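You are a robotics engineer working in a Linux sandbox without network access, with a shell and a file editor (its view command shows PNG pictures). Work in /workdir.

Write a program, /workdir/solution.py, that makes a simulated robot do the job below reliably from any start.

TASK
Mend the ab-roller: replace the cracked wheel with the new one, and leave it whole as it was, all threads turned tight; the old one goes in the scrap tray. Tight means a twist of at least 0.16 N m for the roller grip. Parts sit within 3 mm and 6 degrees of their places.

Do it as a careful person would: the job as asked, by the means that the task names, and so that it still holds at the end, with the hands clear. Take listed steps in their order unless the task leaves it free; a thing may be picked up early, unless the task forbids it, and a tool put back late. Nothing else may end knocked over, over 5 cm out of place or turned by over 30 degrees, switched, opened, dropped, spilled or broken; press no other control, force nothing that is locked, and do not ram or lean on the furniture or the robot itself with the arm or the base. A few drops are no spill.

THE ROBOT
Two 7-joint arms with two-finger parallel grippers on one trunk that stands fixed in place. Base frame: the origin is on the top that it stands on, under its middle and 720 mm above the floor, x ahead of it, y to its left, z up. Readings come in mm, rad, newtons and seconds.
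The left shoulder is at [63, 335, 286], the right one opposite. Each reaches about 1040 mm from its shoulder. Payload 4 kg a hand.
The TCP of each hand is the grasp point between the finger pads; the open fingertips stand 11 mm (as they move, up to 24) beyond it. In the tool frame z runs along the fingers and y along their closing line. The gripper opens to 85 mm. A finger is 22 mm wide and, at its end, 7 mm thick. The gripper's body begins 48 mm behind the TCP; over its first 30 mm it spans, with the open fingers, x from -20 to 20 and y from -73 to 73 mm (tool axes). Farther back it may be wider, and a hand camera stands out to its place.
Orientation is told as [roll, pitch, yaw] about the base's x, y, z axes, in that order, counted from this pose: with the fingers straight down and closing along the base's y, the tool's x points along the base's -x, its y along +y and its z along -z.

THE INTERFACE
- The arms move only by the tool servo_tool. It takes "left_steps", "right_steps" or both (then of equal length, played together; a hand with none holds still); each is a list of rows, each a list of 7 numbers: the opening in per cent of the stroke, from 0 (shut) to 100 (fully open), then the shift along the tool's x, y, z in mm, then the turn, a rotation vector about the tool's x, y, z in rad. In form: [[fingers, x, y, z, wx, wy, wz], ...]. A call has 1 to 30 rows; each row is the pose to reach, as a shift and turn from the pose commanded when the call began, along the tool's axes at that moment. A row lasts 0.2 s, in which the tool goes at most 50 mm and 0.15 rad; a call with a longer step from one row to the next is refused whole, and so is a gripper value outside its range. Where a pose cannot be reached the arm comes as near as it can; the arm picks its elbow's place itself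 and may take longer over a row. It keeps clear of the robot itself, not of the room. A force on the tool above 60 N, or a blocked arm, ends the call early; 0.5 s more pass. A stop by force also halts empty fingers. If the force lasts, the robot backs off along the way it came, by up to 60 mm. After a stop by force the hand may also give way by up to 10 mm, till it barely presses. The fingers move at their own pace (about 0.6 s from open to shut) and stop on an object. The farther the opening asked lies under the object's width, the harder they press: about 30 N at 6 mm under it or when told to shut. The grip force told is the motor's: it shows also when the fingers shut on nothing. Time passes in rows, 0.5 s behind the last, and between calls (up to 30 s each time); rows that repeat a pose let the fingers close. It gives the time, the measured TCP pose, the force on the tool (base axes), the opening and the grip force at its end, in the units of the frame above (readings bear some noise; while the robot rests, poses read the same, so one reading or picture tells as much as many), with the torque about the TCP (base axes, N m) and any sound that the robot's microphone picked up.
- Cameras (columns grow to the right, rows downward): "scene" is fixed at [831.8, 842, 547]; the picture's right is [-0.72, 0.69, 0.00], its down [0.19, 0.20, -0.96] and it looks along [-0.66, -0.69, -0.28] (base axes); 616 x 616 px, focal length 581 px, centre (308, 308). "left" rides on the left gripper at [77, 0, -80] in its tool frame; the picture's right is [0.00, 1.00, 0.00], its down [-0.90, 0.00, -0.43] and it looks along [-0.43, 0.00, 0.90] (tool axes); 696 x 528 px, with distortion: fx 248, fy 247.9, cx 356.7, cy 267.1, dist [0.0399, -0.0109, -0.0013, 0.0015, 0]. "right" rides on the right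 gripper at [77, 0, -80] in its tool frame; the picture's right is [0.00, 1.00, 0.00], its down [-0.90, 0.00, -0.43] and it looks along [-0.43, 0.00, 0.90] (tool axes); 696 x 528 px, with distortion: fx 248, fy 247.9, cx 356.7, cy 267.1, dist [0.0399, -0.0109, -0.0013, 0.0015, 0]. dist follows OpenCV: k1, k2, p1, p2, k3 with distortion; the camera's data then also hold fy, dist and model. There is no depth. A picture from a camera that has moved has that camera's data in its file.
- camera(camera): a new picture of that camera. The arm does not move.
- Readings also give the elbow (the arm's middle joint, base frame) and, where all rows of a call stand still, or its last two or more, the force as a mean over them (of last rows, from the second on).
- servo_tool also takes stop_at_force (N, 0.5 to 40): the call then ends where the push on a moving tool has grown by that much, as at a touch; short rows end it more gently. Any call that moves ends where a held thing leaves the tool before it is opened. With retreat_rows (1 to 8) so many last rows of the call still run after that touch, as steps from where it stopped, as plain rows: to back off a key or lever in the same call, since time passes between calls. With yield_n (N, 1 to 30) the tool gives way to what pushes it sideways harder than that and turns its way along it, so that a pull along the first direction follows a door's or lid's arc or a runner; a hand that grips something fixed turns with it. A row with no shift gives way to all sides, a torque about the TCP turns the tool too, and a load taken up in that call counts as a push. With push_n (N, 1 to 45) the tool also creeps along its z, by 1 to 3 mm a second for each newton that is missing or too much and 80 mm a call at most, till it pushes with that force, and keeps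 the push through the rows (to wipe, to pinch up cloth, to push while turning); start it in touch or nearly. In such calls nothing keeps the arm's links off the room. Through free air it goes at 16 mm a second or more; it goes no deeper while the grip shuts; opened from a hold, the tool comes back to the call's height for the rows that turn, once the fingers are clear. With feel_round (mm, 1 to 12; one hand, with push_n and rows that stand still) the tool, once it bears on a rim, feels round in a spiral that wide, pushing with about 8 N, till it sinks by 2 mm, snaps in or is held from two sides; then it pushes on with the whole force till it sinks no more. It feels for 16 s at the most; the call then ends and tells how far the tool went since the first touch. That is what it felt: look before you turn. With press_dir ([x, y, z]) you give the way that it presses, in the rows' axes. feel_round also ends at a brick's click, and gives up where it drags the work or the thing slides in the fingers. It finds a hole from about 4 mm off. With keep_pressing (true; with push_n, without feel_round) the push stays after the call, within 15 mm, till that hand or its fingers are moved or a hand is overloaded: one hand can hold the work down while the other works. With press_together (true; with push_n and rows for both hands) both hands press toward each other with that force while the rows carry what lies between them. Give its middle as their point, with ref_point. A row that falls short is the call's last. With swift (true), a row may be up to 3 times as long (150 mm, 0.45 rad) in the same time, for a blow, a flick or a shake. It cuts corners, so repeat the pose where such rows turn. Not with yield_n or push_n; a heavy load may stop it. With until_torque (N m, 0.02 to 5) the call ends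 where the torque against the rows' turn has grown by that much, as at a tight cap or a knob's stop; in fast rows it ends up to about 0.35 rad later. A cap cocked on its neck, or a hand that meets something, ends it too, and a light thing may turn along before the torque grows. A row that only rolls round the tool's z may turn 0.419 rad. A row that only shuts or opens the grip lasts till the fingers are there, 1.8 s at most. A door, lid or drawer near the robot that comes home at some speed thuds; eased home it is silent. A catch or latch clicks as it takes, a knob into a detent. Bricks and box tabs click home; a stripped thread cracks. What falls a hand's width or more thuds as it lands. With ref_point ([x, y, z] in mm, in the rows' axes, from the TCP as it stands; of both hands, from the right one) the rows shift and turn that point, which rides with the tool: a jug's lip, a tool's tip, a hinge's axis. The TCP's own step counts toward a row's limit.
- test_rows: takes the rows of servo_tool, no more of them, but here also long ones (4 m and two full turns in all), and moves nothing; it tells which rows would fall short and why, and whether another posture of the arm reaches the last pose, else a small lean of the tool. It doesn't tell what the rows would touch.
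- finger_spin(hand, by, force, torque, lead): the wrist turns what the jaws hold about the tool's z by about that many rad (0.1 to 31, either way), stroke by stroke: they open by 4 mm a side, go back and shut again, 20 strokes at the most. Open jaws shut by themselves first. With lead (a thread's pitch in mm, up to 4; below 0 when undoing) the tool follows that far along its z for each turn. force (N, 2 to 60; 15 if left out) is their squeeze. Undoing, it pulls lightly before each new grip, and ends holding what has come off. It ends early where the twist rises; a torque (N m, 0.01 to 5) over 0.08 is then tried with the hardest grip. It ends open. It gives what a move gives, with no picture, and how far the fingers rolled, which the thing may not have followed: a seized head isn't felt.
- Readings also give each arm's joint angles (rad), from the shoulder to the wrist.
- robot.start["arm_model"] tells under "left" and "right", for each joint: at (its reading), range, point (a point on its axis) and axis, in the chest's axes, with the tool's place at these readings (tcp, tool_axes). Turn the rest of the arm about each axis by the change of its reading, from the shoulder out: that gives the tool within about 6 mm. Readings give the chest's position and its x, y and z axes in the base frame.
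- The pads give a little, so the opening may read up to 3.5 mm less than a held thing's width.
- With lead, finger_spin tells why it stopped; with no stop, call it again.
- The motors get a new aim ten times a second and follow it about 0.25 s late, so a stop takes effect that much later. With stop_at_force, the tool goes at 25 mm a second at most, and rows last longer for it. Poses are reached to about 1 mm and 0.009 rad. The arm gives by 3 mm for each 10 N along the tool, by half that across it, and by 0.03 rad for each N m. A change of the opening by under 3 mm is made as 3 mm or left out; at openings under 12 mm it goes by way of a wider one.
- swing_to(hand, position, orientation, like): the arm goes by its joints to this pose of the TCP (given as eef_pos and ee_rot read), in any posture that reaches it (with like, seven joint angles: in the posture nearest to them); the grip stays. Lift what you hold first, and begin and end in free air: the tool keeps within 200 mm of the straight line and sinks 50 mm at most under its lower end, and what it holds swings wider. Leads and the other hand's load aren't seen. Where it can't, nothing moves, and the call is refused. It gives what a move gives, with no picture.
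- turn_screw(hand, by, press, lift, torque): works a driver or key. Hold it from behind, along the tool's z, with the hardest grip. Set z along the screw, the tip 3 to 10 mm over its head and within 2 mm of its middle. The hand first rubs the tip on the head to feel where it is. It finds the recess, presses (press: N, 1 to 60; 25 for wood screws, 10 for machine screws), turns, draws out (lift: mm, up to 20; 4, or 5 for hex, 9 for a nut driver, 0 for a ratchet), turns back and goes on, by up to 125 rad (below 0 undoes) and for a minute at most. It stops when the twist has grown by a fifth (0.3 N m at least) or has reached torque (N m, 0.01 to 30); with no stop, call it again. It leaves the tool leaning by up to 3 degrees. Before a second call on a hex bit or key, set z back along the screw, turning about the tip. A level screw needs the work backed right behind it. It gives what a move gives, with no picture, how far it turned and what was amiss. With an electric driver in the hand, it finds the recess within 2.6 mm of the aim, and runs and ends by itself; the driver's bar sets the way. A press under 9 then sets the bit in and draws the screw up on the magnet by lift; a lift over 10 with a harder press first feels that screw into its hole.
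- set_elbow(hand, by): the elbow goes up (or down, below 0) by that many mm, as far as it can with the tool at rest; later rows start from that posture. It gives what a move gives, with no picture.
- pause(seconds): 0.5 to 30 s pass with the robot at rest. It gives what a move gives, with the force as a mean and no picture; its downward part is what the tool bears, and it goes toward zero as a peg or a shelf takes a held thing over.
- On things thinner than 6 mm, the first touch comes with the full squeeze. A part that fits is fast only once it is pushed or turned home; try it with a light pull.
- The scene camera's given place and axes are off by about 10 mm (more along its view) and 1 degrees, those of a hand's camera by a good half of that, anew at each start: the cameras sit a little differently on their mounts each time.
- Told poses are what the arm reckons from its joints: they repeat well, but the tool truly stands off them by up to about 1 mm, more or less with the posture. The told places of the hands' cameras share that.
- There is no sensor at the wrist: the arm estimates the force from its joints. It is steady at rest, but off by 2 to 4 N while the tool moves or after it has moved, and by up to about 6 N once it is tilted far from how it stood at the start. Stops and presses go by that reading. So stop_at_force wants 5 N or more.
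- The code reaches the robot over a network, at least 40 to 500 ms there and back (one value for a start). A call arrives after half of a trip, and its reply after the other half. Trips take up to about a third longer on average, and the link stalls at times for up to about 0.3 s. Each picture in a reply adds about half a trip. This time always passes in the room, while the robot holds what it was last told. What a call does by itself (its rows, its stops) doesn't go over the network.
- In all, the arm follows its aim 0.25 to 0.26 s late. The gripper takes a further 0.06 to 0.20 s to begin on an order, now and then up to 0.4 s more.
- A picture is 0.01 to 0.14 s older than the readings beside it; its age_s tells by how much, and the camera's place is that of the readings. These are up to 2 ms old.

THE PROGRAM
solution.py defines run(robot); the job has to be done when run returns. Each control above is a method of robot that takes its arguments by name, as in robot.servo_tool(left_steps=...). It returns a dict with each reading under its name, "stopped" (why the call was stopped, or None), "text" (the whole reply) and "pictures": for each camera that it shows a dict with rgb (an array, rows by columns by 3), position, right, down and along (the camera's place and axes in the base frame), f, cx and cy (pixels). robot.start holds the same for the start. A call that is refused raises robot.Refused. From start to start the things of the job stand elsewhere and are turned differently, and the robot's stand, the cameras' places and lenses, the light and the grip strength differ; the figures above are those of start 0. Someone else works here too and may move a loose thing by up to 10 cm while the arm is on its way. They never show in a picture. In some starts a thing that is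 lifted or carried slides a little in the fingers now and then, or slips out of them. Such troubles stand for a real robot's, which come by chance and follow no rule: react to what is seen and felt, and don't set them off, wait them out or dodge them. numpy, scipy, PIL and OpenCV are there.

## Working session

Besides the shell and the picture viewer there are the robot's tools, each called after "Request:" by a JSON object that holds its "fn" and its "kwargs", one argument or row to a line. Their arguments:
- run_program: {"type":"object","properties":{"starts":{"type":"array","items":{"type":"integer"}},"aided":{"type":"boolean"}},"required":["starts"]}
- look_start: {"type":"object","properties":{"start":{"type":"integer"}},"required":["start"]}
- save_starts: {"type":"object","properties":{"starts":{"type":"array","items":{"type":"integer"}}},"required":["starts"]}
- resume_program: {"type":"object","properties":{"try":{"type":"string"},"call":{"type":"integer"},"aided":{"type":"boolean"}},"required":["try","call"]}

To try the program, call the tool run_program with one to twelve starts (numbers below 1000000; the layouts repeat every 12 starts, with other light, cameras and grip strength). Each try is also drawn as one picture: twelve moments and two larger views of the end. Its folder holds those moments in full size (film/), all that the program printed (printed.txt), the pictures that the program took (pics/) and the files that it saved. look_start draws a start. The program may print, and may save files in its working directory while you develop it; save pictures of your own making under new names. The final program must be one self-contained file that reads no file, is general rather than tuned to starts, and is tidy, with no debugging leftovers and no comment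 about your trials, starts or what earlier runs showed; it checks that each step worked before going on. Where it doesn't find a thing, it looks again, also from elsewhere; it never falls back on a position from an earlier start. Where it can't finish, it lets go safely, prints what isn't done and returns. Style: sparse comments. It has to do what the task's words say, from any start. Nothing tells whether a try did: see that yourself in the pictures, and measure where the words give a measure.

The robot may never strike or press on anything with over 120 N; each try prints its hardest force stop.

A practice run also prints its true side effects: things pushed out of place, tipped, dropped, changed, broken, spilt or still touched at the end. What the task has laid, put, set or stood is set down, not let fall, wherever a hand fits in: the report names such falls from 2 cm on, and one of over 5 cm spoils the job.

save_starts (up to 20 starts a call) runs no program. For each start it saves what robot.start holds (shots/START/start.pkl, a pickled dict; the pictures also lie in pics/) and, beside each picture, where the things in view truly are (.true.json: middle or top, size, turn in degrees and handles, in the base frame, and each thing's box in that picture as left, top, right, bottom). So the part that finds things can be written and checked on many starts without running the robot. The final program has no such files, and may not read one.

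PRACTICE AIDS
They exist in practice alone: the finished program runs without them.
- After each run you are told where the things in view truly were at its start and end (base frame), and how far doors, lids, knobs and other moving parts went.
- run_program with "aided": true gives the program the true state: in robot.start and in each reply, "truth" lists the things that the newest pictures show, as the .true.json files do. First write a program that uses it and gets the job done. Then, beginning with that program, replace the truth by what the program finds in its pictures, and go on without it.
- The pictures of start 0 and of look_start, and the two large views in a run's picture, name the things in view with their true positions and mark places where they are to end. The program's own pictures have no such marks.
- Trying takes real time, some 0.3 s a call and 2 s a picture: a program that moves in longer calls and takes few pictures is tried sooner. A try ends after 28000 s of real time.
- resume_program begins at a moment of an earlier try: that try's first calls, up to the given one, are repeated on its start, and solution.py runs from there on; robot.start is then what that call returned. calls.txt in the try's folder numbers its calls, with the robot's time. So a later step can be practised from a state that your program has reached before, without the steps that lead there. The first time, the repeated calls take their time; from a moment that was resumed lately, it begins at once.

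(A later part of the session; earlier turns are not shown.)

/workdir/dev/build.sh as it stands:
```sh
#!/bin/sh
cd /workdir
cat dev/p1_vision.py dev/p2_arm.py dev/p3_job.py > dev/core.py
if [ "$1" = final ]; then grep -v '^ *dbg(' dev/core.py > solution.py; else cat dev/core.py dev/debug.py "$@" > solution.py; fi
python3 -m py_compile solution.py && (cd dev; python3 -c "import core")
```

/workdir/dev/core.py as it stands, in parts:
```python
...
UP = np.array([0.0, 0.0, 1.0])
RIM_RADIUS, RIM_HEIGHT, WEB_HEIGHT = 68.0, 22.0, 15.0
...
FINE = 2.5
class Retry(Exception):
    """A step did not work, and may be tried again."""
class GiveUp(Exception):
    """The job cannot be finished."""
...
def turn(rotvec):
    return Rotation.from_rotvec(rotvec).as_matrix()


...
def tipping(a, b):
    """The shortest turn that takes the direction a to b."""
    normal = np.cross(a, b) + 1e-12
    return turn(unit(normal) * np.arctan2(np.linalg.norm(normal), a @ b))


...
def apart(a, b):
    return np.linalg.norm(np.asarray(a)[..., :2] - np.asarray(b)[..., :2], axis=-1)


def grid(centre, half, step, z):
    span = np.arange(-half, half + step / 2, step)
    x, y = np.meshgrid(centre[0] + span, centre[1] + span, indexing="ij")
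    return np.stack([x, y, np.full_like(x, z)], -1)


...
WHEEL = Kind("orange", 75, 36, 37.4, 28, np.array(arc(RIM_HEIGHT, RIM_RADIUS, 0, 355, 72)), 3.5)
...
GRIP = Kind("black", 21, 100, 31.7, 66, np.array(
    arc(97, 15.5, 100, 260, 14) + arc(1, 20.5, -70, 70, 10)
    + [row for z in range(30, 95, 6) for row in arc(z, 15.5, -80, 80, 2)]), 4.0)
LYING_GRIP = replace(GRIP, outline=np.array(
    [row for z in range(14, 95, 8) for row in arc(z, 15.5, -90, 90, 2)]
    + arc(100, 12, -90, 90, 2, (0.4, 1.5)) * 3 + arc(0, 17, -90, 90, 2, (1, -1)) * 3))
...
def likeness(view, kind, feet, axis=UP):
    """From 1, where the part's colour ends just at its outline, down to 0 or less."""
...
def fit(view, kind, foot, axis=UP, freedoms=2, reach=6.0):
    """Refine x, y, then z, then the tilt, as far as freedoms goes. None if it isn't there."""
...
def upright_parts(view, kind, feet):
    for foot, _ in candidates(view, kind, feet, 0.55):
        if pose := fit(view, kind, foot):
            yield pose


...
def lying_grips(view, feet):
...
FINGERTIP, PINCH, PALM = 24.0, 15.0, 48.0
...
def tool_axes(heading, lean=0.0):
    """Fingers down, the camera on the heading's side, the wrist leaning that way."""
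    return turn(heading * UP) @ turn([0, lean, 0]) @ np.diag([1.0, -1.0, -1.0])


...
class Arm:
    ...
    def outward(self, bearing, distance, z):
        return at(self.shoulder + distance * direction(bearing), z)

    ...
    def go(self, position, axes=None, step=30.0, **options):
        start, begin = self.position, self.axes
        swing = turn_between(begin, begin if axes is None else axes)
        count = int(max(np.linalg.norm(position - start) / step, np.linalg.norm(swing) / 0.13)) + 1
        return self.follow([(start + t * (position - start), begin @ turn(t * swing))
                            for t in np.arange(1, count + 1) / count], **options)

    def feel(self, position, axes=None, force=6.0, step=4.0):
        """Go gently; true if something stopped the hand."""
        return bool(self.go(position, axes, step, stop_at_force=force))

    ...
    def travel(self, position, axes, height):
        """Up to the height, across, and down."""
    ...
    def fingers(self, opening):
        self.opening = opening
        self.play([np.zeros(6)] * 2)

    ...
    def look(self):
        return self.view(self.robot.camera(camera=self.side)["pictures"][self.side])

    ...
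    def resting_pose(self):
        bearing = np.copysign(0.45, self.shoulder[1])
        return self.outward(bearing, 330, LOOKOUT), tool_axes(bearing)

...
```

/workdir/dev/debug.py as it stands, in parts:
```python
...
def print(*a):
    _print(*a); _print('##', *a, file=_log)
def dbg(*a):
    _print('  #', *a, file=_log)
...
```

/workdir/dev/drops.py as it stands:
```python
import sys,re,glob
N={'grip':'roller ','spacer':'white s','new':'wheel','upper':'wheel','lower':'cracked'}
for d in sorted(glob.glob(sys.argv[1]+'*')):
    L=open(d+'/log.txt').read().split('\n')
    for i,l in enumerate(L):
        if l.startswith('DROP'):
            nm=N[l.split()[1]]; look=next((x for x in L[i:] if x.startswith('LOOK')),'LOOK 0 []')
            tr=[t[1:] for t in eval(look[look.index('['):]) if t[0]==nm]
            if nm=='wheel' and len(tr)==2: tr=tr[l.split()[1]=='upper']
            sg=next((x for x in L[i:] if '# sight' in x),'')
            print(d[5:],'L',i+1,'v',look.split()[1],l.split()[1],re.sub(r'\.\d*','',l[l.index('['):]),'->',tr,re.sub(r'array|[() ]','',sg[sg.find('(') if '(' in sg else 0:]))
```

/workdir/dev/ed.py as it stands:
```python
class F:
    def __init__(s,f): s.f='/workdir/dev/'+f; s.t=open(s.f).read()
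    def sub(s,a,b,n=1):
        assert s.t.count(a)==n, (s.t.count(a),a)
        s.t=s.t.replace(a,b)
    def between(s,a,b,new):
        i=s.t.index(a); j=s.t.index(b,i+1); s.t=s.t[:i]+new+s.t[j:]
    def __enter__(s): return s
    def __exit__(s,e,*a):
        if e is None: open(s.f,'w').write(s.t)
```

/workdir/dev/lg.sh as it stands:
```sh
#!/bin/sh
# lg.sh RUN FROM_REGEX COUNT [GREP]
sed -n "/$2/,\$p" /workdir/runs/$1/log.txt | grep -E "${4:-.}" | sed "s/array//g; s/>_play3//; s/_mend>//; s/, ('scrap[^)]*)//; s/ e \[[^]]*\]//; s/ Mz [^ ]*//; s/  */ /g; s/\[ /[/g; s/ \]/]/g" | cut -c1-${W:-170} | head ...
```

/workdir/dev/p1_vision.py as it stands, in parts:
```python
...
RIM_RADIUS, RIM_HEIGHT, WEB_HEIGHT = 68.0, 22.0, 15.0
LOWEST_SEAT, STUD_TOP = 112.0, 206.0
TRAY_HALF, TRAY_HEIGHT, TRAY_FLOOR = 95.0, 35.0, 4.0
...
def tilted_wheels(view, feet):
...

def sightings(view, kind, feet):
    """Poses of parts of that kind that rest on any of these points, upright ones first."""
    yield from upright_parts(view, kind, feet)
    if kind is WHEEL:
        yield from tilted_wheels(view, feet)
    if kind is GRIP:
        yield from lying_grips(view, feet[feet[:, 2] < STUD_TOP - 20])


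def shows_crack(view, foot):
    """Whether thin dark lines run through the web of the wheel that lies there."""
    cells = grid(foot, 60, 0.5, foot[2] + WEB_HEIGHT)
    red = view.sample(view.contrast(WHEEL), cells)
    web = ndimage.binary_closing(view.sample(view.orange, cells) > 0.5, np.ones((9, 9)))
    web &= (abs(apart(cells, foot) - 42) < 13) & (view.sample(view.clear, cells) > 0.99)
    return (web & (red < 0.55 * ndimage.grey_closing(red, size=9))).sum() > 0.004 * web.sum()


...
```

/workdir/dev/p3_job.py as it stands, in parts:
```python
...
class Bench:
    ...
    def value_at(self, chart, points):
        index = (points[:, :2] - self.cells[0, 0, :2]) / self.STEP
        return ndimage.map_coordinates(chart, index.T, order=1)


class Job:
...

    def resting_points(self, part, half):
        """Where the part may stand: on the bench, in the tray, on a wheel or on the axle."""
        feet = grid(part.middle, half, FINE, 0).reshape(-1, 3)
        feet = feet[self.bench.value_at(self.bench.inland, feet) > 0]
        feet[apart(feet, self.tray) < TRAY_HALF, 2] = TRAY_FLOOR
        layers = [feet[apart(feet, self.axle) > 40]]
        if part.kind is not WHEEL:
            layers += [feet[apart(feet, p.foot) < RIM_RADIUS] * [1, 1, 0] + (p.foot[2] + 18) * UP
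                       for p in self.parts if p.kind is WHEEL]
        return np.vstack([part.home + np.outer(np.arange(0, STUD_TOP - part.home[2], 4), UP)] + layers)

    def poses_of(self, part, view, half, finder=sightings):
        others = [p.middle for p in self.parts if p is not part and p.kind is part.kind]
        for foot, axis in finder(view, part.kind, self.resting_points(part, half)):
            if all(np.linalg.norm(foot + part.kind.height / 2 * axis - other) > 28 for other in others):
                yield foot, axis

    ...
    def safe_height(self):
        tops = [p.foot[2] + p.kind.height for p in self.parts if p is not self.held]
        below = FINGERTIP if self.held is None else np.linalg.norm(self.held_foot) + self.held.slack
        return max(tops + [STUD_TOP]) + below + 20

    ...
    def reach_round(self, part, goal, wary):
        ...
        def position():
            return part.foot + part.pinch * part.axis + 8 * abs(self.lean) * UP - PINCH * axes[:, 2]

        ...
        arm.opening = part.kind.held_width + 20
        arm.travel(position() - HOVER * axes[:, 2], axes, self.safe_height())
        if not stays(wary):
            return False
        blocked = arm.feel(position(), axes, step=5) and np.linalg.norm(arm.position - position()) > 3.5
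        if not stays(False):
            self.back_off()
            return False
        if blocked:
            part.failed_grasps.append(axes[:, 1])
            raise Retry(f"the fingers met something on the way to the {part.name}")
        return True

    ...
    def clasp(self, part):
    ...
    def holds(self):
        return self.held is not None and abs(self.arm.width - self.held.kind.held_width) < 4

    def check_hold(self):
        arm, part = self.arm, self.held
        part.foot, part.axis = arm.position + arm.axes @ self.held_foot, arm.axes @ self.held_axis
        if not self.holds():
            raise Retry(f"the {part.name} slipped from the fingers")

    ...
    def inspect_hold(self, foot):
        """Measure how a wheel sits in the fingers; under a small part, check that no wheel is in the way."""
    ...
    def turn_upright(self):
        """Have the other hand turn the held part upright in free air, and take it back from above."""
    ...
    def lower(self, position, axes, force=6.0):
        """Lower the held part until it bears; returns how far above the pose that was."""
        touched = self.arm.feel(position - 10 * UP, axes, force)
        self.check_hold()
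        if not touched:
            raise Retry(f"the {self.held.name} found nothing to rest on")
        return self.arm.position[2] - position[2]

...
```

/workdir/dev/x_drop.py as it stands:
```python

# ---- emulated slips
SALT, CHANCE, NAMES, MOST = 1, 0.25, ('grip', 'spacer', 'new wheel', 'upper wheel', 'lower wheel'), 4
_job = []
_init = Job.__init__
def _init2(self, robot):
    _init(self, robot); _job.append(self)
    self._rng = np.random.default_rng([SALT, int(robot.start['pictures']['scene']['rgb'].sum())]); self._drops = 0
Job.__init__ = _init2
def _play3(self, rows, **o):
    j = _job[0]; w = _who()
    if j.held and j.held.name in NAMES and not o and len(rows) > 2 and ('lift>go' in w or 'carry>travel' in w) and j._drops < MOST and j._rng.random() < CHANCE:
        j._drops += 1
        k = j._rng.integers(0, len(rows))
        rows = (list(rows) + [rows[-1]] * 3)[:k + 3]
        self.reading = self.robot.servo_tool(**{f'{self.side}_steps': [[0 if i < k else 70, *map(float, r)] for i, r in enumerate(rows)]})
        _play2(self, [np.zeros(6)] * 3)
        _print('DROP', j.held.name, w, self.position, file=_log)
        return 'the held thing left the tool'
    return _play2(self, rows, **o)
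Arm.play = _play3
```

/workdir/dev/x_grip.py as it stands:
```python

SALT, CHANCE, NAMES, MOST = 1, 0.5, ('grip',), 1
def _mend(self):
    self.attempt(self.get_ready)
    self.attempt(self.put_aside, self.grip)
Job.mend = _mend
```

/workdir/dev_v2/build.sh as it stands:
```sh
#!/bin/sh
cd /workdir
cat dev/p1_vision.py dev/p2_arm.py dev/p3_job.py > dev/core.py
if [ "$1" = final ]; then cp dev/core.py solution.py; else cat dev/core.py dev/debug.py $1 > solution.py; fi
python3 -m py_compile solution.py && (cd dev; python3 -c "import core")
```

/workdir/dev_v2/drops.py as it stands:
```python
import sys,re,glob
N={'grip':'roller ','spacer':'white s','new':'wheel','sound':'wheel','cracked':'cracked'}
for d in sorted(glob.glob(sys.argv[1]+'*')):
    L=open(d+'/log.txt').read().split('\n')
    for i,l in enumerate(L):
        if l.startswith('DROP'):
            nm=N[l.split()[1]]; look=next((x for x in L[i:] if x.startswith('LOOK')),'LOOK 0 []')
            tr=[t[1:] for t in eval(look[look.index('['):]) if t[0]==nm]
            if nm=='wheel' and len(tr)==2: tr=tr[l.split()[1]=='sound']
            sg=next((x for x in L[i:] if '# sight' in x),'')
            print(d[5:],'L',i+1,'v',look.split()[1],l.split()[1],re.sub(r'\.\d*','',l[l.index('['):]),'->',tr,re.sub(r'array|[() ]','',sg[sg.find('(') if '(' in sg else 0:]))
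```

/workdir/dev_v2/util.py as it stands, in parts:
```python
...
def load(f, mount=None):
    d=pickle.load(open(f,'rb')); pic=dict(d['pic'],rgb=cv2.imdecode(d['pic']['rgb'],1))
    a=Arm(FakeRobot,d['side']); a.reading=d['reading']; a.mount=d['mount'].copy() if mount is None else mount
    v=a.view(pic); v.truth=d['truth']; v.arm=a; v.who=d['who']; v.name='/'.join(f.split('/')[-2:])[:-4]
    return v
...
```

Request:
{"fn": "run_program", "kwargs": {
  "starts": [4,2],
  "aided": true
}}

```text
start 4: the program ran to its end; ended at 223 s after 113 calls; force stops 0; side effects: none; picture: runs/023_start4/film.png
truly, at the start (base frame, mm): wheel middle [310.0, -249.0, 18.0], turned 149.0 degrees; wheel middle [150.0, -20.0, 166.0], turned 90.0 degrees; white spacer middle [150.0, -20.0, 190.0], turned 90.0 degrees; roller grip middle [150.0, -20.0, 246.0], turned 90.0 degrees; cracked wheel middle [150.0, -20.0, 130.0], turned 90.0 degrees; scrap top [241.0, 230.0, 4.0], turned 90.0 degrees
truly, at the end (base frame, mm): wheel middle [315.0, 440.0, 18.0], turned -119.0 degrees; wheel middle [150.0, -20.0, 166.0], turned 90.0 degrees; white spacer middle [150.0, -20.0, 190.0], turned 90.0 degrees; roller grip middle [150.0, -20.0, 246.0], turned 90.0 degrees; cracked wheel middle [150.0, -20.0, 130.0], turned 90.0 degrees; scrap top [241.0, 230.0, 4.0], turned 90.0 degrees; purple wound rope middle [199.0, 550.0, 16.0], turned 94.0 degrees; scrap tray middle [241.0, 230.0, 18.0], turned 90.0 degrees; yellow prize box left inner wall middle [243.0, 670.0, 2.0], turned to 0.0 degrees (shut 90.0, open 0.0); yellow prize box left wall top middle [243.0, 706.0, 2.0], turned to 0.0 degrees (shut 90.0, open 0.0); yellow prize box left outer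 wall middle [243.0, 743.0, 2.0], turned to -0.0 degrees (shut 90.0, open 0.0); yellow prize box left back ear middle [155.0, 755.0, 2.0], turned to 0.0 degrees (shut 90.0, open 0.0); yellow prize box left lid wing middle [66.0, 763.0, 2.0], turned to 0.0 degrees (shut 90.0, open 0.0); red wound rope middle [248.0, -505.0, 16.0], turned 93.0 degrees
truly, parts that move: yellow prize box left inner wall turns from 90 (shut) to 0 (open) degrees: 0 at the start, 0 to 0 on the way, 0 at the end; yellow prize box left wall top turns from 90 (shut) to 0 (open) degrees: 0 at the start, 0 to 0 on the way, 0 at the end; yellow prize box left outer wall turns from 90 (shut) to 0 (open) degrees: -0 at the start, -0 to -0 on the way, -0 at the end; yellow prize box left front ear turns from 90 (shut) to 0 (open) degrees: -0 at the start, -0 to -0 on the way, -0 at the end; yellow prize box left back ear turns from 90 (shut) to 0 (open) degrees: 0 at the start, 0 to 0 on the way, 0 at the end; yellow prize box left lid wing turns from 90 (shut) to 0 (open) degrees: 0 at the start, 0 to 0 on the way, 0 at the end
Done: the roller has its new wheel, its grip is tight, and the old wheel lies in the tray.

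start 2: the program crashed; ended at 92 s after 46 calls; force stops 0; side effects: ar wheel low is still touched; picture: runs/023_start2/film.png
truly, at the start (base frame, mm): wheel middle [77.0, -733.0, 18.0], turned -8.0 degrees; wheel middle [150.0, -520.0, 166.0], turned 90.0 degrees; white spacer middle [150.0, -520.0, 190.0], turned 90.0 degrees; roller grip middle [150.0, -520.0, 246.0], turned 90.0 degrees; cracked wheel middle [150.0, -520.0, 130.0], turned 90.0 degrees; scrap top [240.0, -270.0, 4.0], turned 90.0 degrees
truly, at the end (base frame, mm): wheel middle [304.0, -263.0, 392.0], turned 143.0 degrees; wheel middle [150.0, -520.0, 166.0], turned 90.0 degrees; white spacer middle [150.0, -520.0, 190.0], turned 90.0 degrees; roller grip middle [150.0, -520.0, 246.0], turned 90.0 degrees; cracked wheel middle [150.0, -520.0, 130.0], turned 90.0 degrees; scrap top [240.0, -270.0, 4.0], turned 90.0 degrees; scrap tray middle [240.0, -270.0, 18.0], turned 90.0 degrees
Traceback (most recent call last):
  File "solution.py", line 1300, in run
    job.mend()
    ~~~~~~~~^^
  File "solution.py", line 1360, in _mend
    self.turn_upright()
    ~~~~~~~~~~~~~~~~~^^
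  File "solution.py", line 1060, in turn_upright
    helper.go(ready, level)
    ~~~~~~~~~^^^^^^^^^^^^^^
  File "solution.py", line 462, in go
    return self.follow([(start + t * (position - start), begin @ turn(t * swing))
           ~~~~~~~~~~~^^^^^^^^^^^^^^^^^^^^^^^^^^^^^^^^^^^^^^^^^^^^^^^^^^^^^^^^^^^
  File "solution.py", line 452, in follow
    stopped = self.play([[*(p - start) @ axes, *turn_between(axes, r)]
  File "solution.py", line 1338, in _play2
    out = _play(self, rows, **o)
  File "solution.py", line 446, in play
    self.reading = self.robot.servo_tool(**{f"{self.side}_steps": steps}, **options)
                   ~~~~~~~~~~~~~~~~~~~~~^^^^^^^^^^^^^^^^^^^^^^^^^^^^^^^^^^^^^^^^^^^^
Refused: row 1 steps farther than a row can; nothing moved
```

```bash
cd /workdir; W=165 dev/lg.sh 023_start2 'turn_upright' 22; echo;  W=165 dev/lg.sh 023_start4 'turn_upright' 40 'LOOK|#|hub_is|clasp|upright>roll' | grep -v -e check_room -e spot; python3 dev/util.py 3 0.6 $(grep -l "turn_upright" runs/023_start2/v*.pkl | tail -1) $(grep -l "turn_upright" runs/023_start4/v*.pkl | sed -n '2p;4p')
```

```text
59.3 turn_upright>present>travel>sweep [327. -288.4 434.7] F [-1.1 -1.3 -1.4] w 38.0 24.9 q [-0.3 -0.1 -0.4 1.5 -0. 1.7 -0.4] 
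60.1 turn_upright>present>travel>sweep [316.2 -267.3 439.5] F [0.8 -0.7 -0.7] w 38.0 24.0 q [-0.2 -0.1 -0.4 1.5 -0. 1.7 -0.5] 
LOOK 11 turn_upright>inspect_hold [('wheel', [321, -269, 408], 1, 16)]
 # hold new wheel [8.93 -0. 49.57] [0.06 -0.5 -0.9] [-0.14 0.04 0.04]
61.3 turn_upright>present>travel>sweep [316.2 -267.2 438.3] F [0.8 2. -0.5] w 38.0 24.7 q [-0.2 -0.1 -0.4 1.5 -0. 1.7 -0.5] 
65.9 turn_upright>go [356.2 -105.4 401.6] F [-3.6 4.1 -2.7] w 57.2 0.0 q [0.6 0.5 0.4 1.9 -1.6 1.7 0.8] 
66.8 turn_upright>go [357.5 -131.8 399.4] F [-4.3 4.8 -2.2] w 57.2 0.0 q [0.7 0.6 0.4 1.9 -1.7 1.7 0.9] 
71.0 turn_upright>feel>go [335.1 -199.8 400.4] F [-4.4 5.1 -3.3] w 57.2 0.1 q [0.8 0.6 0.3 1.8 -1.8 1.6 0.8] 
72.7 turn_upright>fingers [334.4 -199.1 400.1] F [-5.9 6.5 -2.] w 23.6 24.3 q [0.8 0.6 0.3 1.8 -1.8 1.6 0.8] 
74.0 turn_upright>fingers [316.8 -267.3 438.1] F [-1.3 -3.3 0.9] w 62.3 0.0 q [-0.2 -0.1 -0.4 1.5 -0. 1.7 -0.5] 
75.4 turn_upright>go [311.8 -265.6 529.8] F [-1.7 0.3 1.1] w 62.3 0.0 q [-0.2 -0.1 -0.4 1.2 -0. 2. -0.5] 
79.3 turn_upright>roll [334.5 -199.7 400.1] F [-3.4 4.1 -1.7] w 23.6 24.9 q [0.6 0.6 0.1 1.8 -1.8 1.5 -2.3] 
LOOK 12 turn_upright [('wheel', [304, -264, 393], 143, 179)]
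 # handed [311.75 -265.49 389.] 0
84.2 turn_upright>feel>go [311.5 -265.3 433.9] F [-1. -3.3 0.2] w 62.3 0.0 q [-0.3 -0.1 -0.4 1.6 -0.1 1.7 -0.5] 
85.0 turn_upright>feel>go [311.8 -265.5 429.4] F [-0.6 -1.9 1.4] w 62.3 0.0 q [-0.3 -0.1 -0.4 1.6 -0.1 1.7 -0.5] 
87.2 turn_upright>clasp>fingers [311.3 -265.9 429.8] F [0.5 -2.8 2.8] w 38.0 24.9 q [-0.3 -0.1 -0.4 1.6 -0.1 1.7 -0.5] 
88.6 turn_upright>fingers [334.7 -199.7 400.] F [-4.7 3.2 -2.8] w 57.2 0.1 q [0.6 0.6 0.1 1.8 -1.8 1.5 -2.3] 
89.9 turn_upright>go [357.4 -132.4 401.] F [-3.3 3.9 -2.6] w 57.2 0.1 q [0.5 0.6 0.2 1.9 -1.7 1.6 -2.3] 
92.0 turn_upright>go [357.1 -132.9 399.9] F [-4.9 3.7 -2.2] w 57.2 0.1 q [0.4 0.6 0. 1.9 -1.6 1.5 -3.1] ['left hand out of reach, approached as far as the arm can: r

LOOK 10 turn_upright>inspect_hold [('wheel', [311, 266, 407], -125, 0)]
 # hold new wheel [-3.51 0. 49.] [-0.07 0.98 -0.39] [0.1 0.03 0.01]
81.1 turn_upright>roll [334.6 199.9 400.] F [-2. -1.7 -0.9] w 23.5 43.8 q [0.5 0.6 -0. 1.8 -1.7 1.4 -2.3] 
LOOK 11 turn_upright [('wheel', [307, 264, 394], -14, 180)]
 # handed [311.98 265.86 389.] 0
88.7 turn_upright>clasp>fingers [311.3 266.1 429.2] F [0. 1.7 0.4] w 36.8 43.7 q [0.6 -0.1 0.3 1.6 0. 1.7 -0.6] 
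LOOK 12 carry>inspect_hold [('wheel', [314, -79, 62], -92, 180)]
 # hold new wheel [0.49 0. 40.2] [-5.66 0.81 0.75] [-0.36 0.18 0.]
LOOK 13 recover>search>look_from [('wheel', [316, -85, 18], -92, 180)]
LOOK 14 recover>search>watch>look_from []
 # sight new wheel (([315.85, -85.83, 11.36]), ([-0.01, -0. , 1.]))
LOOK 15 recover>search>watch>look_from []
 # sight new wheel (([315.6 , -85.9 , 11.62]), ([-0., -0., 1.]))
 # plan new wheel -0.0 [0.52 -0.85 0.] [0. 0. -1.]
LOOK 21 approach><genexpr>>reach_round>stays []
 # sight new wheel (([314.99, -85.8 , 11.99]), ([-0., 0., 1.]))
LOOK 22 approach><genexpr>>reach_round>stays []
 # sight new wheel (([314.83, -85.83, 12.17]), ([-0., -0., 1.]))
157.8 put_aside>take>hub_is_up>go [314.4 -85.5 64.7] F [0.6 0.7 -2.9] w 58.0 0.1 q [1.1 0.7 0. 1.7 -0. 0.7 0.] 
159.2 put_aside>take>hub_is_up>fingers [314.6 -85.9 64.8] F [0.1 0.3 -2.3] w 22.0 0.2 q [1.1 0.7 0. 1.7 -0. 0.7 0.] 
160.7 put_aside>take>hub_is_up>fingers [314.6 -85.8 64.8] F [0. 0.3 -2.3] w 58.0 0.1 q [1.1 0.7 0. 1.7 -0. 0.7 0.] 
162.1 take>hub_is_up>feel>go [314.9 -85.6 49.9] F [-1.1 0.8 -1.] w 58.0 0.1 q [1. 0.7 0. 1.7 -0. 0.7 0.] 
163.6 put_aside>take>clasp>fingers [314.5 -85.4 50.4] F [-1.7 -0.5 -1.5] w 36.5 43.5 q [1.1 0.7 0. 1.7 -0. 0.7 0.] 
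LOOK 23 put_aside>take>turn_upright>inspect_hold [('wheel', [313, 265, 396], -14, 179)]
 # hold new wheel [0.46 0. 38.23] [-0.05 0.69 -0.18] [-0.32 -0.1 0.]
189.7 put_aside>take>turn_upright>roll [334.2 199.4 399.5] F [-2.7 -1.5 -1.1] w 23.5 43.6 q [0.4 0.6 -0.2 1.8 -1.7 1.3 -2.3] 
```

View /tmp/z.png

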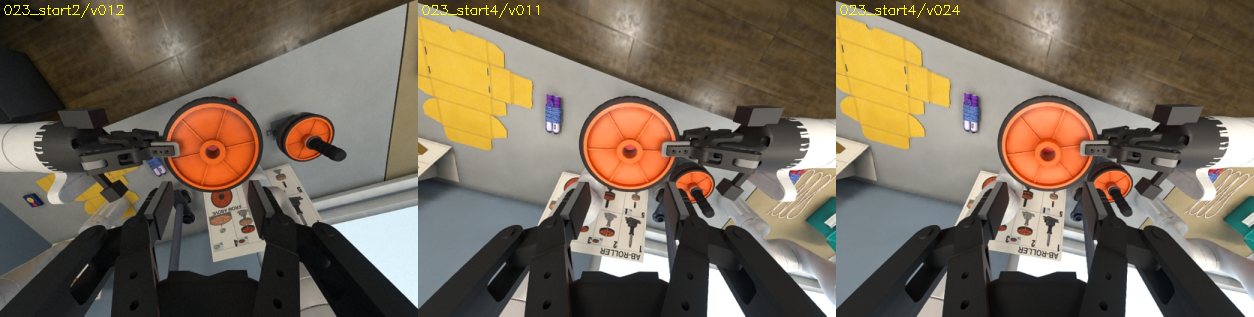

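```bash
cd /workdir/dev; python3 - <<'E'
from ed import F
with F('p3_job.py') as f:
    f.between('    def turn_upright(','    def lower(','''    def turn_upright(self):
        """Have the other hand turn the held part upright in free air, and take it back from above."""
        def present():
            axes = tipping(facing @ self.held_axis, axis) @ facing
            arm.travel(pivot - height * axis - axes @ self.held_foot, axes, self.safe_height())

        def helper_holds():
            return abs(helper.width - width) < 4

        arm, part = self.arm, self.held
        helper = next(other for other in self.arms if other is not arm)
        side = np.sign(helper.shoulder[1])
        pivot, facing = arm.outward(0.25 * side, 260, 330), tool_axes(-0.33 * side)
        if part.kind is WHEEL:
            axis, roll, height, radius, width = UP, -side * np.pi, RIM_HEIGHT / 2, 55, RIM_HEIGHT
        else:
            way = np.sign(self.held_axis[0])
            axis, roll, height, radius, width = way * facing[:, 0], way * side * np.pi / 2, 28, -4, GRIP.held_width
        level = turn(-side * np.pi / 2 * facing[:, 0]) @ facing
        hold = pivot - (radius + PINCH) * level[:, 2]
        ready = hold - 70 * level[:, 2]
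        present()
        self.inspect_hold(pivot)
        present()
        helper.opening = width + 35
        if not helper.go(ready, level):
            helper.feel(hold, level, force=10)
        helper.fingers(0)
        if handed := helper_holds():
            arm.fingers(part.kind.held_width + 25)
            arm.go(pivot + 130 * UP, facing)
            helper.roll(roll, step=0.2)
            part.foot, part.axis = pivot - height * UP, UP
            if part.kind is WHEEL:
                part.foot, part.axis = fit(arm.look(), WHEEL, part.foot, freedoms=5, reach=16) or (part.foot, UP)
            dbg('handed', part.foot, part.axis)
            arm.feel(part.foot + (part.pinch + PINCH) * part.axis, tipping(UP, part.axis) @ facing, step=5)
            with suppress(Retry):
                self.clasp(part)
            if helper_holds() and not self.holds():
                raise GiveUp(f"the {part.name} could not be taken back from the {helper.side} hand")
            self.lean, self.upset = 0.0, False
        helper.fingers(width + 35)
        helper.go(ready)
        helper.roll(-roll * handed)
        helper.go(*helper.resting_pose())
        self.check_hold()
        if not handed:
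            raise Retry(f"the {helper.side} hand did not get the {part.name}")

''')
E
cd ..; dev/build.sh; cat > dev/t_rank.py <<'E'
from util import *
import time
R=[]
for f in sorted(glob.glob('runs/01[6-9]*/v*.pkl')+glob.glob('runs/02*/v*.pkl')):
    d=pickle.load(open(f,'rb'))
    if not d.get('truth') or 'who' not in d or 'hold' in d['who']: continue
    T=[t for t in d['truth'] if t['name']=='roller grip' and 'centre' in t and 0<t['centre'][2]<100]
    if not T or apart(d['reading'][d['side']+'_eef_pos'],T[0]['centre'])>60: continue
    v=load(f); t=T[0]; c=np.array(t['centre'])
    if v.arm.position[2]>400: continue
    feet=grid(c,100,FINE,0).reshape(-1,3); t0=time.time()
    up=max([likeness(v,GRIP,*p) for p in upright_parts(v,GRIP,feet)],default=0)
    ly=[max([likeness(v,LYING_GRIP,*p) for p in lying_grips(v,feet+z*UP)],default=0) for z in (0,18,35)]
    R.append((t['tilt']>30,int(v.arm.position[2]//60),up,*ly))
    if t['tilt']>30 and (up>0 or c[2]>25 or ly[0]<max(ly) or ly[0]==0): print(v.name,c,t['tilt'],int(v.arm.position[2]),np.round([up,*ly],2),round(time.time()-t0,1))
R=np.array(R)
for k in sorted({(a,b) for a,b in R[:,:2]}):
    r=R[(R[:,0]==k[0])&(R[:,1]==k[1])][:,2:]; print(np.array(k),len(r),r.min(0),r.max(0))
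E
python3 dev/t_rank.py | tail -40
```

```text
019_start9/v043 [299. 148.  50.] 98 250 [0.   0.88 0.91 0.91] 0.9
019_start9/v044 [299. 148.  50.] 98 135 [0.   0.   0.   0.71] 0.9
019_start9/v046 [299. 148.  50.] 98 250 [0.   0.86 0.9  0.91] 0.8
[0. 1.] 12 [0.86 0.   0.   0.  ] [1.   0.   0.71 0.77]
[0. 2.] 29 [0.85 0.   0.   0.  ] [1.   0.69 0.74 0.74]
[0. 4.] 1 [0.95 0.   0.   0.  ] [0.95 0.   0.   0.  ]
[1. 0.] 1 [0.   0.89 0.69 0.  ] [0.   0.89 0.69 0.  ]
[1. 1.] 3 [0.   0.95 0.82 0.  ] [0.   1.   0.86 0.77]
[1. 2.] 1 [0.   0.   0.   0.71] [0.   0.   0.   0.71]
[1. 4.] 5 [0.   0.77 0.73 0.51] [0.   0.99 0.91 0.91]
[1. 5.] 2 [0.   1.   0.98 0.82] [0.   1.   1.   0.82]
```

```bash
cd /workdir/dev; python3 - <<'E'
from ed import F
with F('p1_vision.py') as f:
    f.between('def sightings(','def shows_crack(','''def sightings(view, kind, feet):
    """Poses of parts of that kind that rest on any of these points, the likeliest first."""
    upright = list(upright_parts(view, kind, feet))
    yield from (pose for pose in upright if likeness(view, kind, *pose) > 0.75)
    if kind is WHEEL:
        yield from tilted_wheels(view, feet)
    if kind is GRIP:
        yield from lying_grips(view, feet[feet[:, 2] < STUD_TOP - 20])
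    yield from (pose for pose in upright if likeness(view, kind, *pose) <= 0.75)


''')
with F('p3_job.py') as f:
    f.between('    def resting_points(','    def poses_of(','''    def resting_points(self, part, half):
        """Where the part may rest: on the axle, the bench, the tray or a wheel."""
        feet = grid(part.middle, half, FINE, 0).reshape(-1, 3)
        feet = feet[self.bench.value_at(self.bench.inland, feet) > 0]
        ground = feet + np.outer(apart(feet, self.tray) < TRAY_HALF, TRAY_FLOOR * UP)
        layers = [part.home + np.outer(np.arange(0, STUD_TOP - part.home[2], 4), UP),
                  ground[apart(feet, self.axle) > 40]]
        if part.kind is not WHEEL:
            layers += [feet[apart(feet, p.foot) < RIM_RADIUS] + (p.foot[2] + 18) * UP
                       for p in self.parts if p.kind is WHEEL]
        if part.kind is GRIP and part.fallen:
            layers.append(feet[apart(feet, self.tray) < 1.5 * TRAY_HALF] + (TRAY_HEIGHT - 5) * UP)
        return np.vstack(layers)

''')
    f.sub("        if blocked:\n","        if blocked and not part.lying:\n")
E
cd ..; sed -i 's/= 1, 0.5,/= 2, 0.5,/' dev/x_grip.py; dev/build.sh dev/x_drop.py dev/x_grip.py
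```

```text
(no output)
```

Request:
{"fn": "run_program", "kwargs": {
  "starts": [1,3,5,6,9,11],
  "aided": true
}}

```text
start 1: the program ran to its end; ended at 172 s after 95 calls; force stops 0; side effects: none; picture: runs/024_start1/film.png
truly, at the start (base frame, mm): wheel middle [147.0, -744.0, 18.0], turned -137.0 degrees; wheel middle [151.0, -520.0, 166.0], turned 90.0 degrees; white spacer middle [150.0, -520.0, 190.0], turned 90.0 degrees; roller grip middle [151.0, -520.0, 246.0], turned 90.0 degrees; cracked wheel middle [151.0, -520.0, 130.0], turned 90.0 degrees; scrap top [241.0, -270.0, 4.0], turned 90.0 degrees
truly, at the end (base frame, mm): wheel middle [147.0, -744.0, 18.0], turned -137.0 degrees; wheel middle [151.0, -520.0, 166.0], turned 90.0 degrees; white spacer middle [150.0, -520.0, 190.0], turned 90.0 degrees; roller grip middle [307.0, -655.0, 50.0], turned 174.0 degrees; cracked wheel middle [151.0, -520.0, 130.0], turned 90.0 degrees; scrap top [241.0, -270.0, 4.0], turned 90.0 degrees; red wound rope middle [249.0, -1005.0, 16.0], turned 93.0 degrees; scrap tray middle [241.0, -270.0, 18.0], turned 90.0 degrees
Done: the roller has its new wheel, its grip is tight, and the old wheel lies in the tray.

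start 3: the program ran to its end; ended at 174 s after 108 calls; force stops 0; side effects: none; picture: runs/024_start3/film.png
truly, at the start (base frame, mm): wheel middle [119.0, -779.0, 18.0], turned 104.0 degrees; wheel middle [150.0, -520.0, 166.0], turned 90.0 degrees; white spacer middle [150.0, -520.0, 190.0], turned 90.0 degrees; roller grip middle [150.0, -520.0, 246.0], turned 90.0 degrees; cracked wheel middle [150.0, -520.0, 130.0], turned 90.0 degrees; scrap top [240.0, -270.0, 4.0], turned 90.0 degrees
truly, at the end (base frame, mm): wheel middle [119.0, -779.0, 18.0], turned 104.0 degrees; wheel middle [150.0, -520.0, 166.0], turned 90.0 degrees; white spacer middle [150.0, -520.0, 190.0], turned 90.0 degrees; roller grip middle [224.0, -565.0, 18.0], turned -170.0 degrees; cracked wheel middle [150.0, -520.0, 130.0], turned 90.0 degrees; scrap top [240.0, -270.0, 4.0], turned 90.0 degrees
Trouble: the right hand did not arrive (the held thing left the tool)
Stopped, as the hand cannot get at the grip. Not done: taking the roller apart; scrapping the cracked wheel; mounting the wheels and the spacer; screwing the grip on tight.

start 5: the program ran to its end; ended at 193 s after 101 calls; force stops 0; side effects: none; picture: runs/024_start5/film.png
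truly, at the start (base frame, mm): wheel middle [173.0, -729.0, 18.0], turned -115.0 degrees; wheel middle [151.0, -520.0, 166.0], turned 90.0 degrees; white spacer middle [150.0, -520.0, 190.0], turned 90.0 degrees; roller grip middle [151.0, -520.0, 246.0], turned 90.0 degrees; cracked wheel middle [151.0, -520.0, 130.0], turned 90.0 degrees; scrap top [241.0, -270.0, 4.0], turned 90.0 degrees
truly, at the end (base frame, mm): wheel middle [173.0, -729.0, 18.0], turned -115.0 degrees; wheel middle [151.0, -520.0, 166.0], turned 90.0 degrees; white spacer middle [150.0, -520.0, 190.0], turned 90.0 degrees; roller grip middle [-149.0, -828.0, 50.0], turned 78.0 degrees; cracked wheel middle [151.0, -520.0, 130.0], turned 90.0 degrees; scrap top [241.0, -270.0, 4.0], turned 90.0 degrees
Trouble: the right hand did not arrive (the held thing left the tool)
Done: the roller has its new wheel, its grip is tight, and the old wheel lies in the tray.

start 6: the program ran to its end; ended at 178 s after 98 calls; force stops 0; side effects: none; picture: runs/024_start6/film.png
truly, at the start (base frame, mm): wheel middle [273.0, -584.0, 18.0], turned -84.0 degrees; wheel middle [150.0, -520.0, 166.0], turned 90.0 degrees; white spacer middle [150.0, -520.0, 190.0], turned 90.0 degrees; roller grip middle [150.0, -520.0, 246.0], turned 90.0 degrees; cracked wheel middle [150.0, -520.0, 130.0], turned 90.0 degrees; scrap top [240.0, -270.0, 4.0], turned 90.0 degrees
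truly, at the end (base frame, mm): wheel middle [273.0, -584.0, 18.0], turned -84.0 degrees; wheel middle [150.0, -520.0, 166.0], turned 90.0 degrees; white spacer middle [150.0, -520.0, 190.0], turned 90.0 degrees; roller grip middle [189.0, -755.0, 50.0], turned 147.0 degrees; cracked wheel middle [150.0, -520.0, 130.0], turned 90.0 degrees; scrap top [240.0, -270.0, 4.0], turned 90.0 degrees; red wound rope middle [248.0, -1005.0, 16.0], turned 93.0 degrees
Trouble: the right hand did not arrive (the held thing left the tool)
Done: the roller has its new wheel, its grip is tight, and the old wheel lies in the tray.

start 9: the program ran to its end; ended at 182 s after 97 calls; force stops 0; side effects: none; picture: runs/024_start9/film.png
truly, at the start (base frame, mm): wheel middle [149.0, -167.0, 18.0], turned -114.0 degrees; wheel middle [150.0, -20.0, 166.0], turned 90.0 degrees; white spacer middle [150.0, -20.0, 190.0], turned 90.0 degrees; roller grip middle [150.0, -20.0, 246.0], turned 90.0 degrees; cracked wheel middle [150.0, -20.0, 130.0], turned 90.0 degrees; scrap top [241.0, 230.0, 4.0], turned 90.0 degrees
truly, at the end (base frame, mm): wheel middle [149.0, -167.0, 18.0], turned -114.0 degrees; wheel middle [150.0, -20.0, 166.0], turned 90.0 degrees; white spacer middle [150.0, -20.0, 190.0], turned 90.0 degrees; roller grip middle [310.0, 42.0, 50.0], turned -158.0 degrees; cracked wheel middle [150.0, -20.0, 130.0], turned 90.0 degrees; scrap top [241.0, 230.0, 4.0], turned 90.0 degrees; scrap tray middle [241.0, 230.0, 18.0], turned 90.0 degrees; red wound rope middle [248.0, -505.0, 16.0], turned 93.0 degrees
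Trouble: the left hand did not arrive (the held thing left the tool)
Done: the roller has its new wheel, its grip is tight, and the old wheel lies in the tray.

start 11: the program ran to its end; ended at 336 s after 209 calls; force stops 0; side effects: none; picture: runs/024_start11/film.png
truly, at the start (base frame, mm): wheel middle [195.0, -798.0, 18.0], turned -152.0 degrees; wheel middle [201.0, -570.0, 166.0], turned 90.0 degrees; white spacer middle [200.0, -570.0, 190.0], turned 90.0 degrees; roller grip middle [201.0, -570.0, 246.0], turned 90.0 degrees; cracked wheel middle [201.0, -570.0, 130.0], turned 90.0 degrees; scrap top [291.0, -320.0, 4.0], turned 90.0 degrees
truly, at the end (base frame, mm): wheel middle [194.0, -798.0, 18.0], turned -152.0 degrees; wheel middle [201.0, -571.0, 166.0], turned 87.0 degrees; white spacer middle [200.0, -571.0, 190.0], turned 91.0 degrees; roller grip middle [278.0, -713.0, 30.0], turned 169.0 degrees; cracked wheel middle [201.0, -570.0, 130.0], turned 89.0 degrees; scrap top [291.0, -320.0, 4.0], turned 90.0 degrees
Trouble: the right hand did not arrive (the held thing left the tool)
Trouble: the grip does not stay put
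Trouble: the grip does not stay put
Trouble: the fingers did not get the grip
Trouble: the right hand did not arrive (out of reach)
Trouble: the right hand did not arrive (out of reach)
Stopped, as a step kept failing. Not done: taking the roller apart; scrapping the cracked wheel; mounting the wheels and the spacer; screwing the grip on tight.
```

```bash
cd /workdir; python3 dev/drops.py runs/024; W=150 dev/lg.sh 024_start11 '^DROP' 44 'LOOK|#' | grep -v -e spot -e check_room; python3 dev/util.py 4 0.55 runs/024_start3/v01[12].pkl runs/024_start11/v01[0-5].pkl
```

```text
024_start11 L 95 v 10 grip [ 335 -692  352] -> [([278, -712, 30], 170, 77)] [243.59,-744.35,20.5],[0.7,0.71,-0.05]
024_start3 L 96 v 10 grip [ 254  -659  351] -> [([224, -565, 18], -170, 92)] [235.13,-613.84,20.5],[-0.2,0.98,-0.05]
024_start5 L 96 v 10 grip [-149 -824  190] -> [([-149, -828, 50], 78, 0)] [-149.59,-828.02,0.],[0.,0.,1.]
024_start6 L 94 v 10 grip [ 191 -754  244] -> [([189, -755, 50], 147, 0)] [189.78,-756.86,0.],[0.,0.,1.]
024_start9 L 93 v 9 grip [319  49 352] -> [([310, 42, 50], -158, 0)] [311.05,39.87,0.],[0.,0.,1.]
## Trouble: the right hand did not arrive (the held thing left the tool)
LOOK 10 recover>search>look_from [('wheel', [194, -798, 18], -152, 0), ('roller ', [278, -712, 30], 170, 77)]
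LOOK 11 recover>search>watch>look_from []
 # sight grip (([243.59, -744.35, 20.5]), ([0.7 , 0.71, -0.05]))
LOOK 12 recover>search>watch>look_from []
 # sight grip (([241.23, -746.76, 20.5]), ([0.7 , 0.72, -0.05]))
 # plan grip 0.2 [-0.7 -0.71 -0.04] [-0.11 0.17 -0.98]
LOOK 19 approach><genexpr>>reach_round>stays []
 # sight grip (([254.52, -730.6 , 20.5]), ([0.74, 0.67, -0.05]))
 # plan grip 0.2 [-0.74 -0.67 -0.] [-0.13 0.15 -0.98]
LOOK 20 approach><genexpr>>reach_round>stays []
 # sight grip (([253.53, -732.85, 20.5]), ([0.72, 0.69, -0.05]))
LOOK 21 approach><genexpr>>reach_round>stays []
 # sight grip (([261.23, -724.84, 20.5]), ([0.72, 0.69, -0.05]))
 # plan grip 0.2 [-0.72 -0.69 0.] [-0.14 0.14 -0.98]
LOOK 22 approach><genexpr>>reach_round>stays []
 # sight grip (([254.15, -733.17, 20.5]), ([0.71, 0.7 , -0.05]))
 # plan grip 0.2 [-0.72 -0.7 -0.01] [-0.13 0.15 -0.98]
LOOK 23 approach><genexpr>>reach_round>stays []
 # sight grip (([253.44, -732.24, 20.5]), ([0.73, 0.68, -0.05]))
LOOK 24 approach><genexpr>>reach_round>stays []
 # sight grip (([258.05, -726.06, 20.5]), ([0.74, 0.67, -0.05]))
 # plan grip 0.2 [-0.74 -0.67 0.] [-0.14 0.14 -0.98]
LOOK 25 approach><genexpr>>reach_round>stays []
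 # sight grip (([253.55, -732.53, 20.5]), ([0.72, 0.69, -0.05]))
 # plan grip 0.2 [-0.73 -0.69 -0.01] [-0.13 0.15 -0.98]
LOOK 26 approach><genexpr>>reach_round>stays []
 # sight grip (([254.12, -731.98, 20.5]), ([0.72, 0.69, -0.05]))
LOOK 27 approach><genexpr>>reach_round>stays []
 # sight grip (([260.9 , -724.31, 20.5]), ([0.73, 0.68, -0.05]))
## Trouble: the grip does not stay put
```

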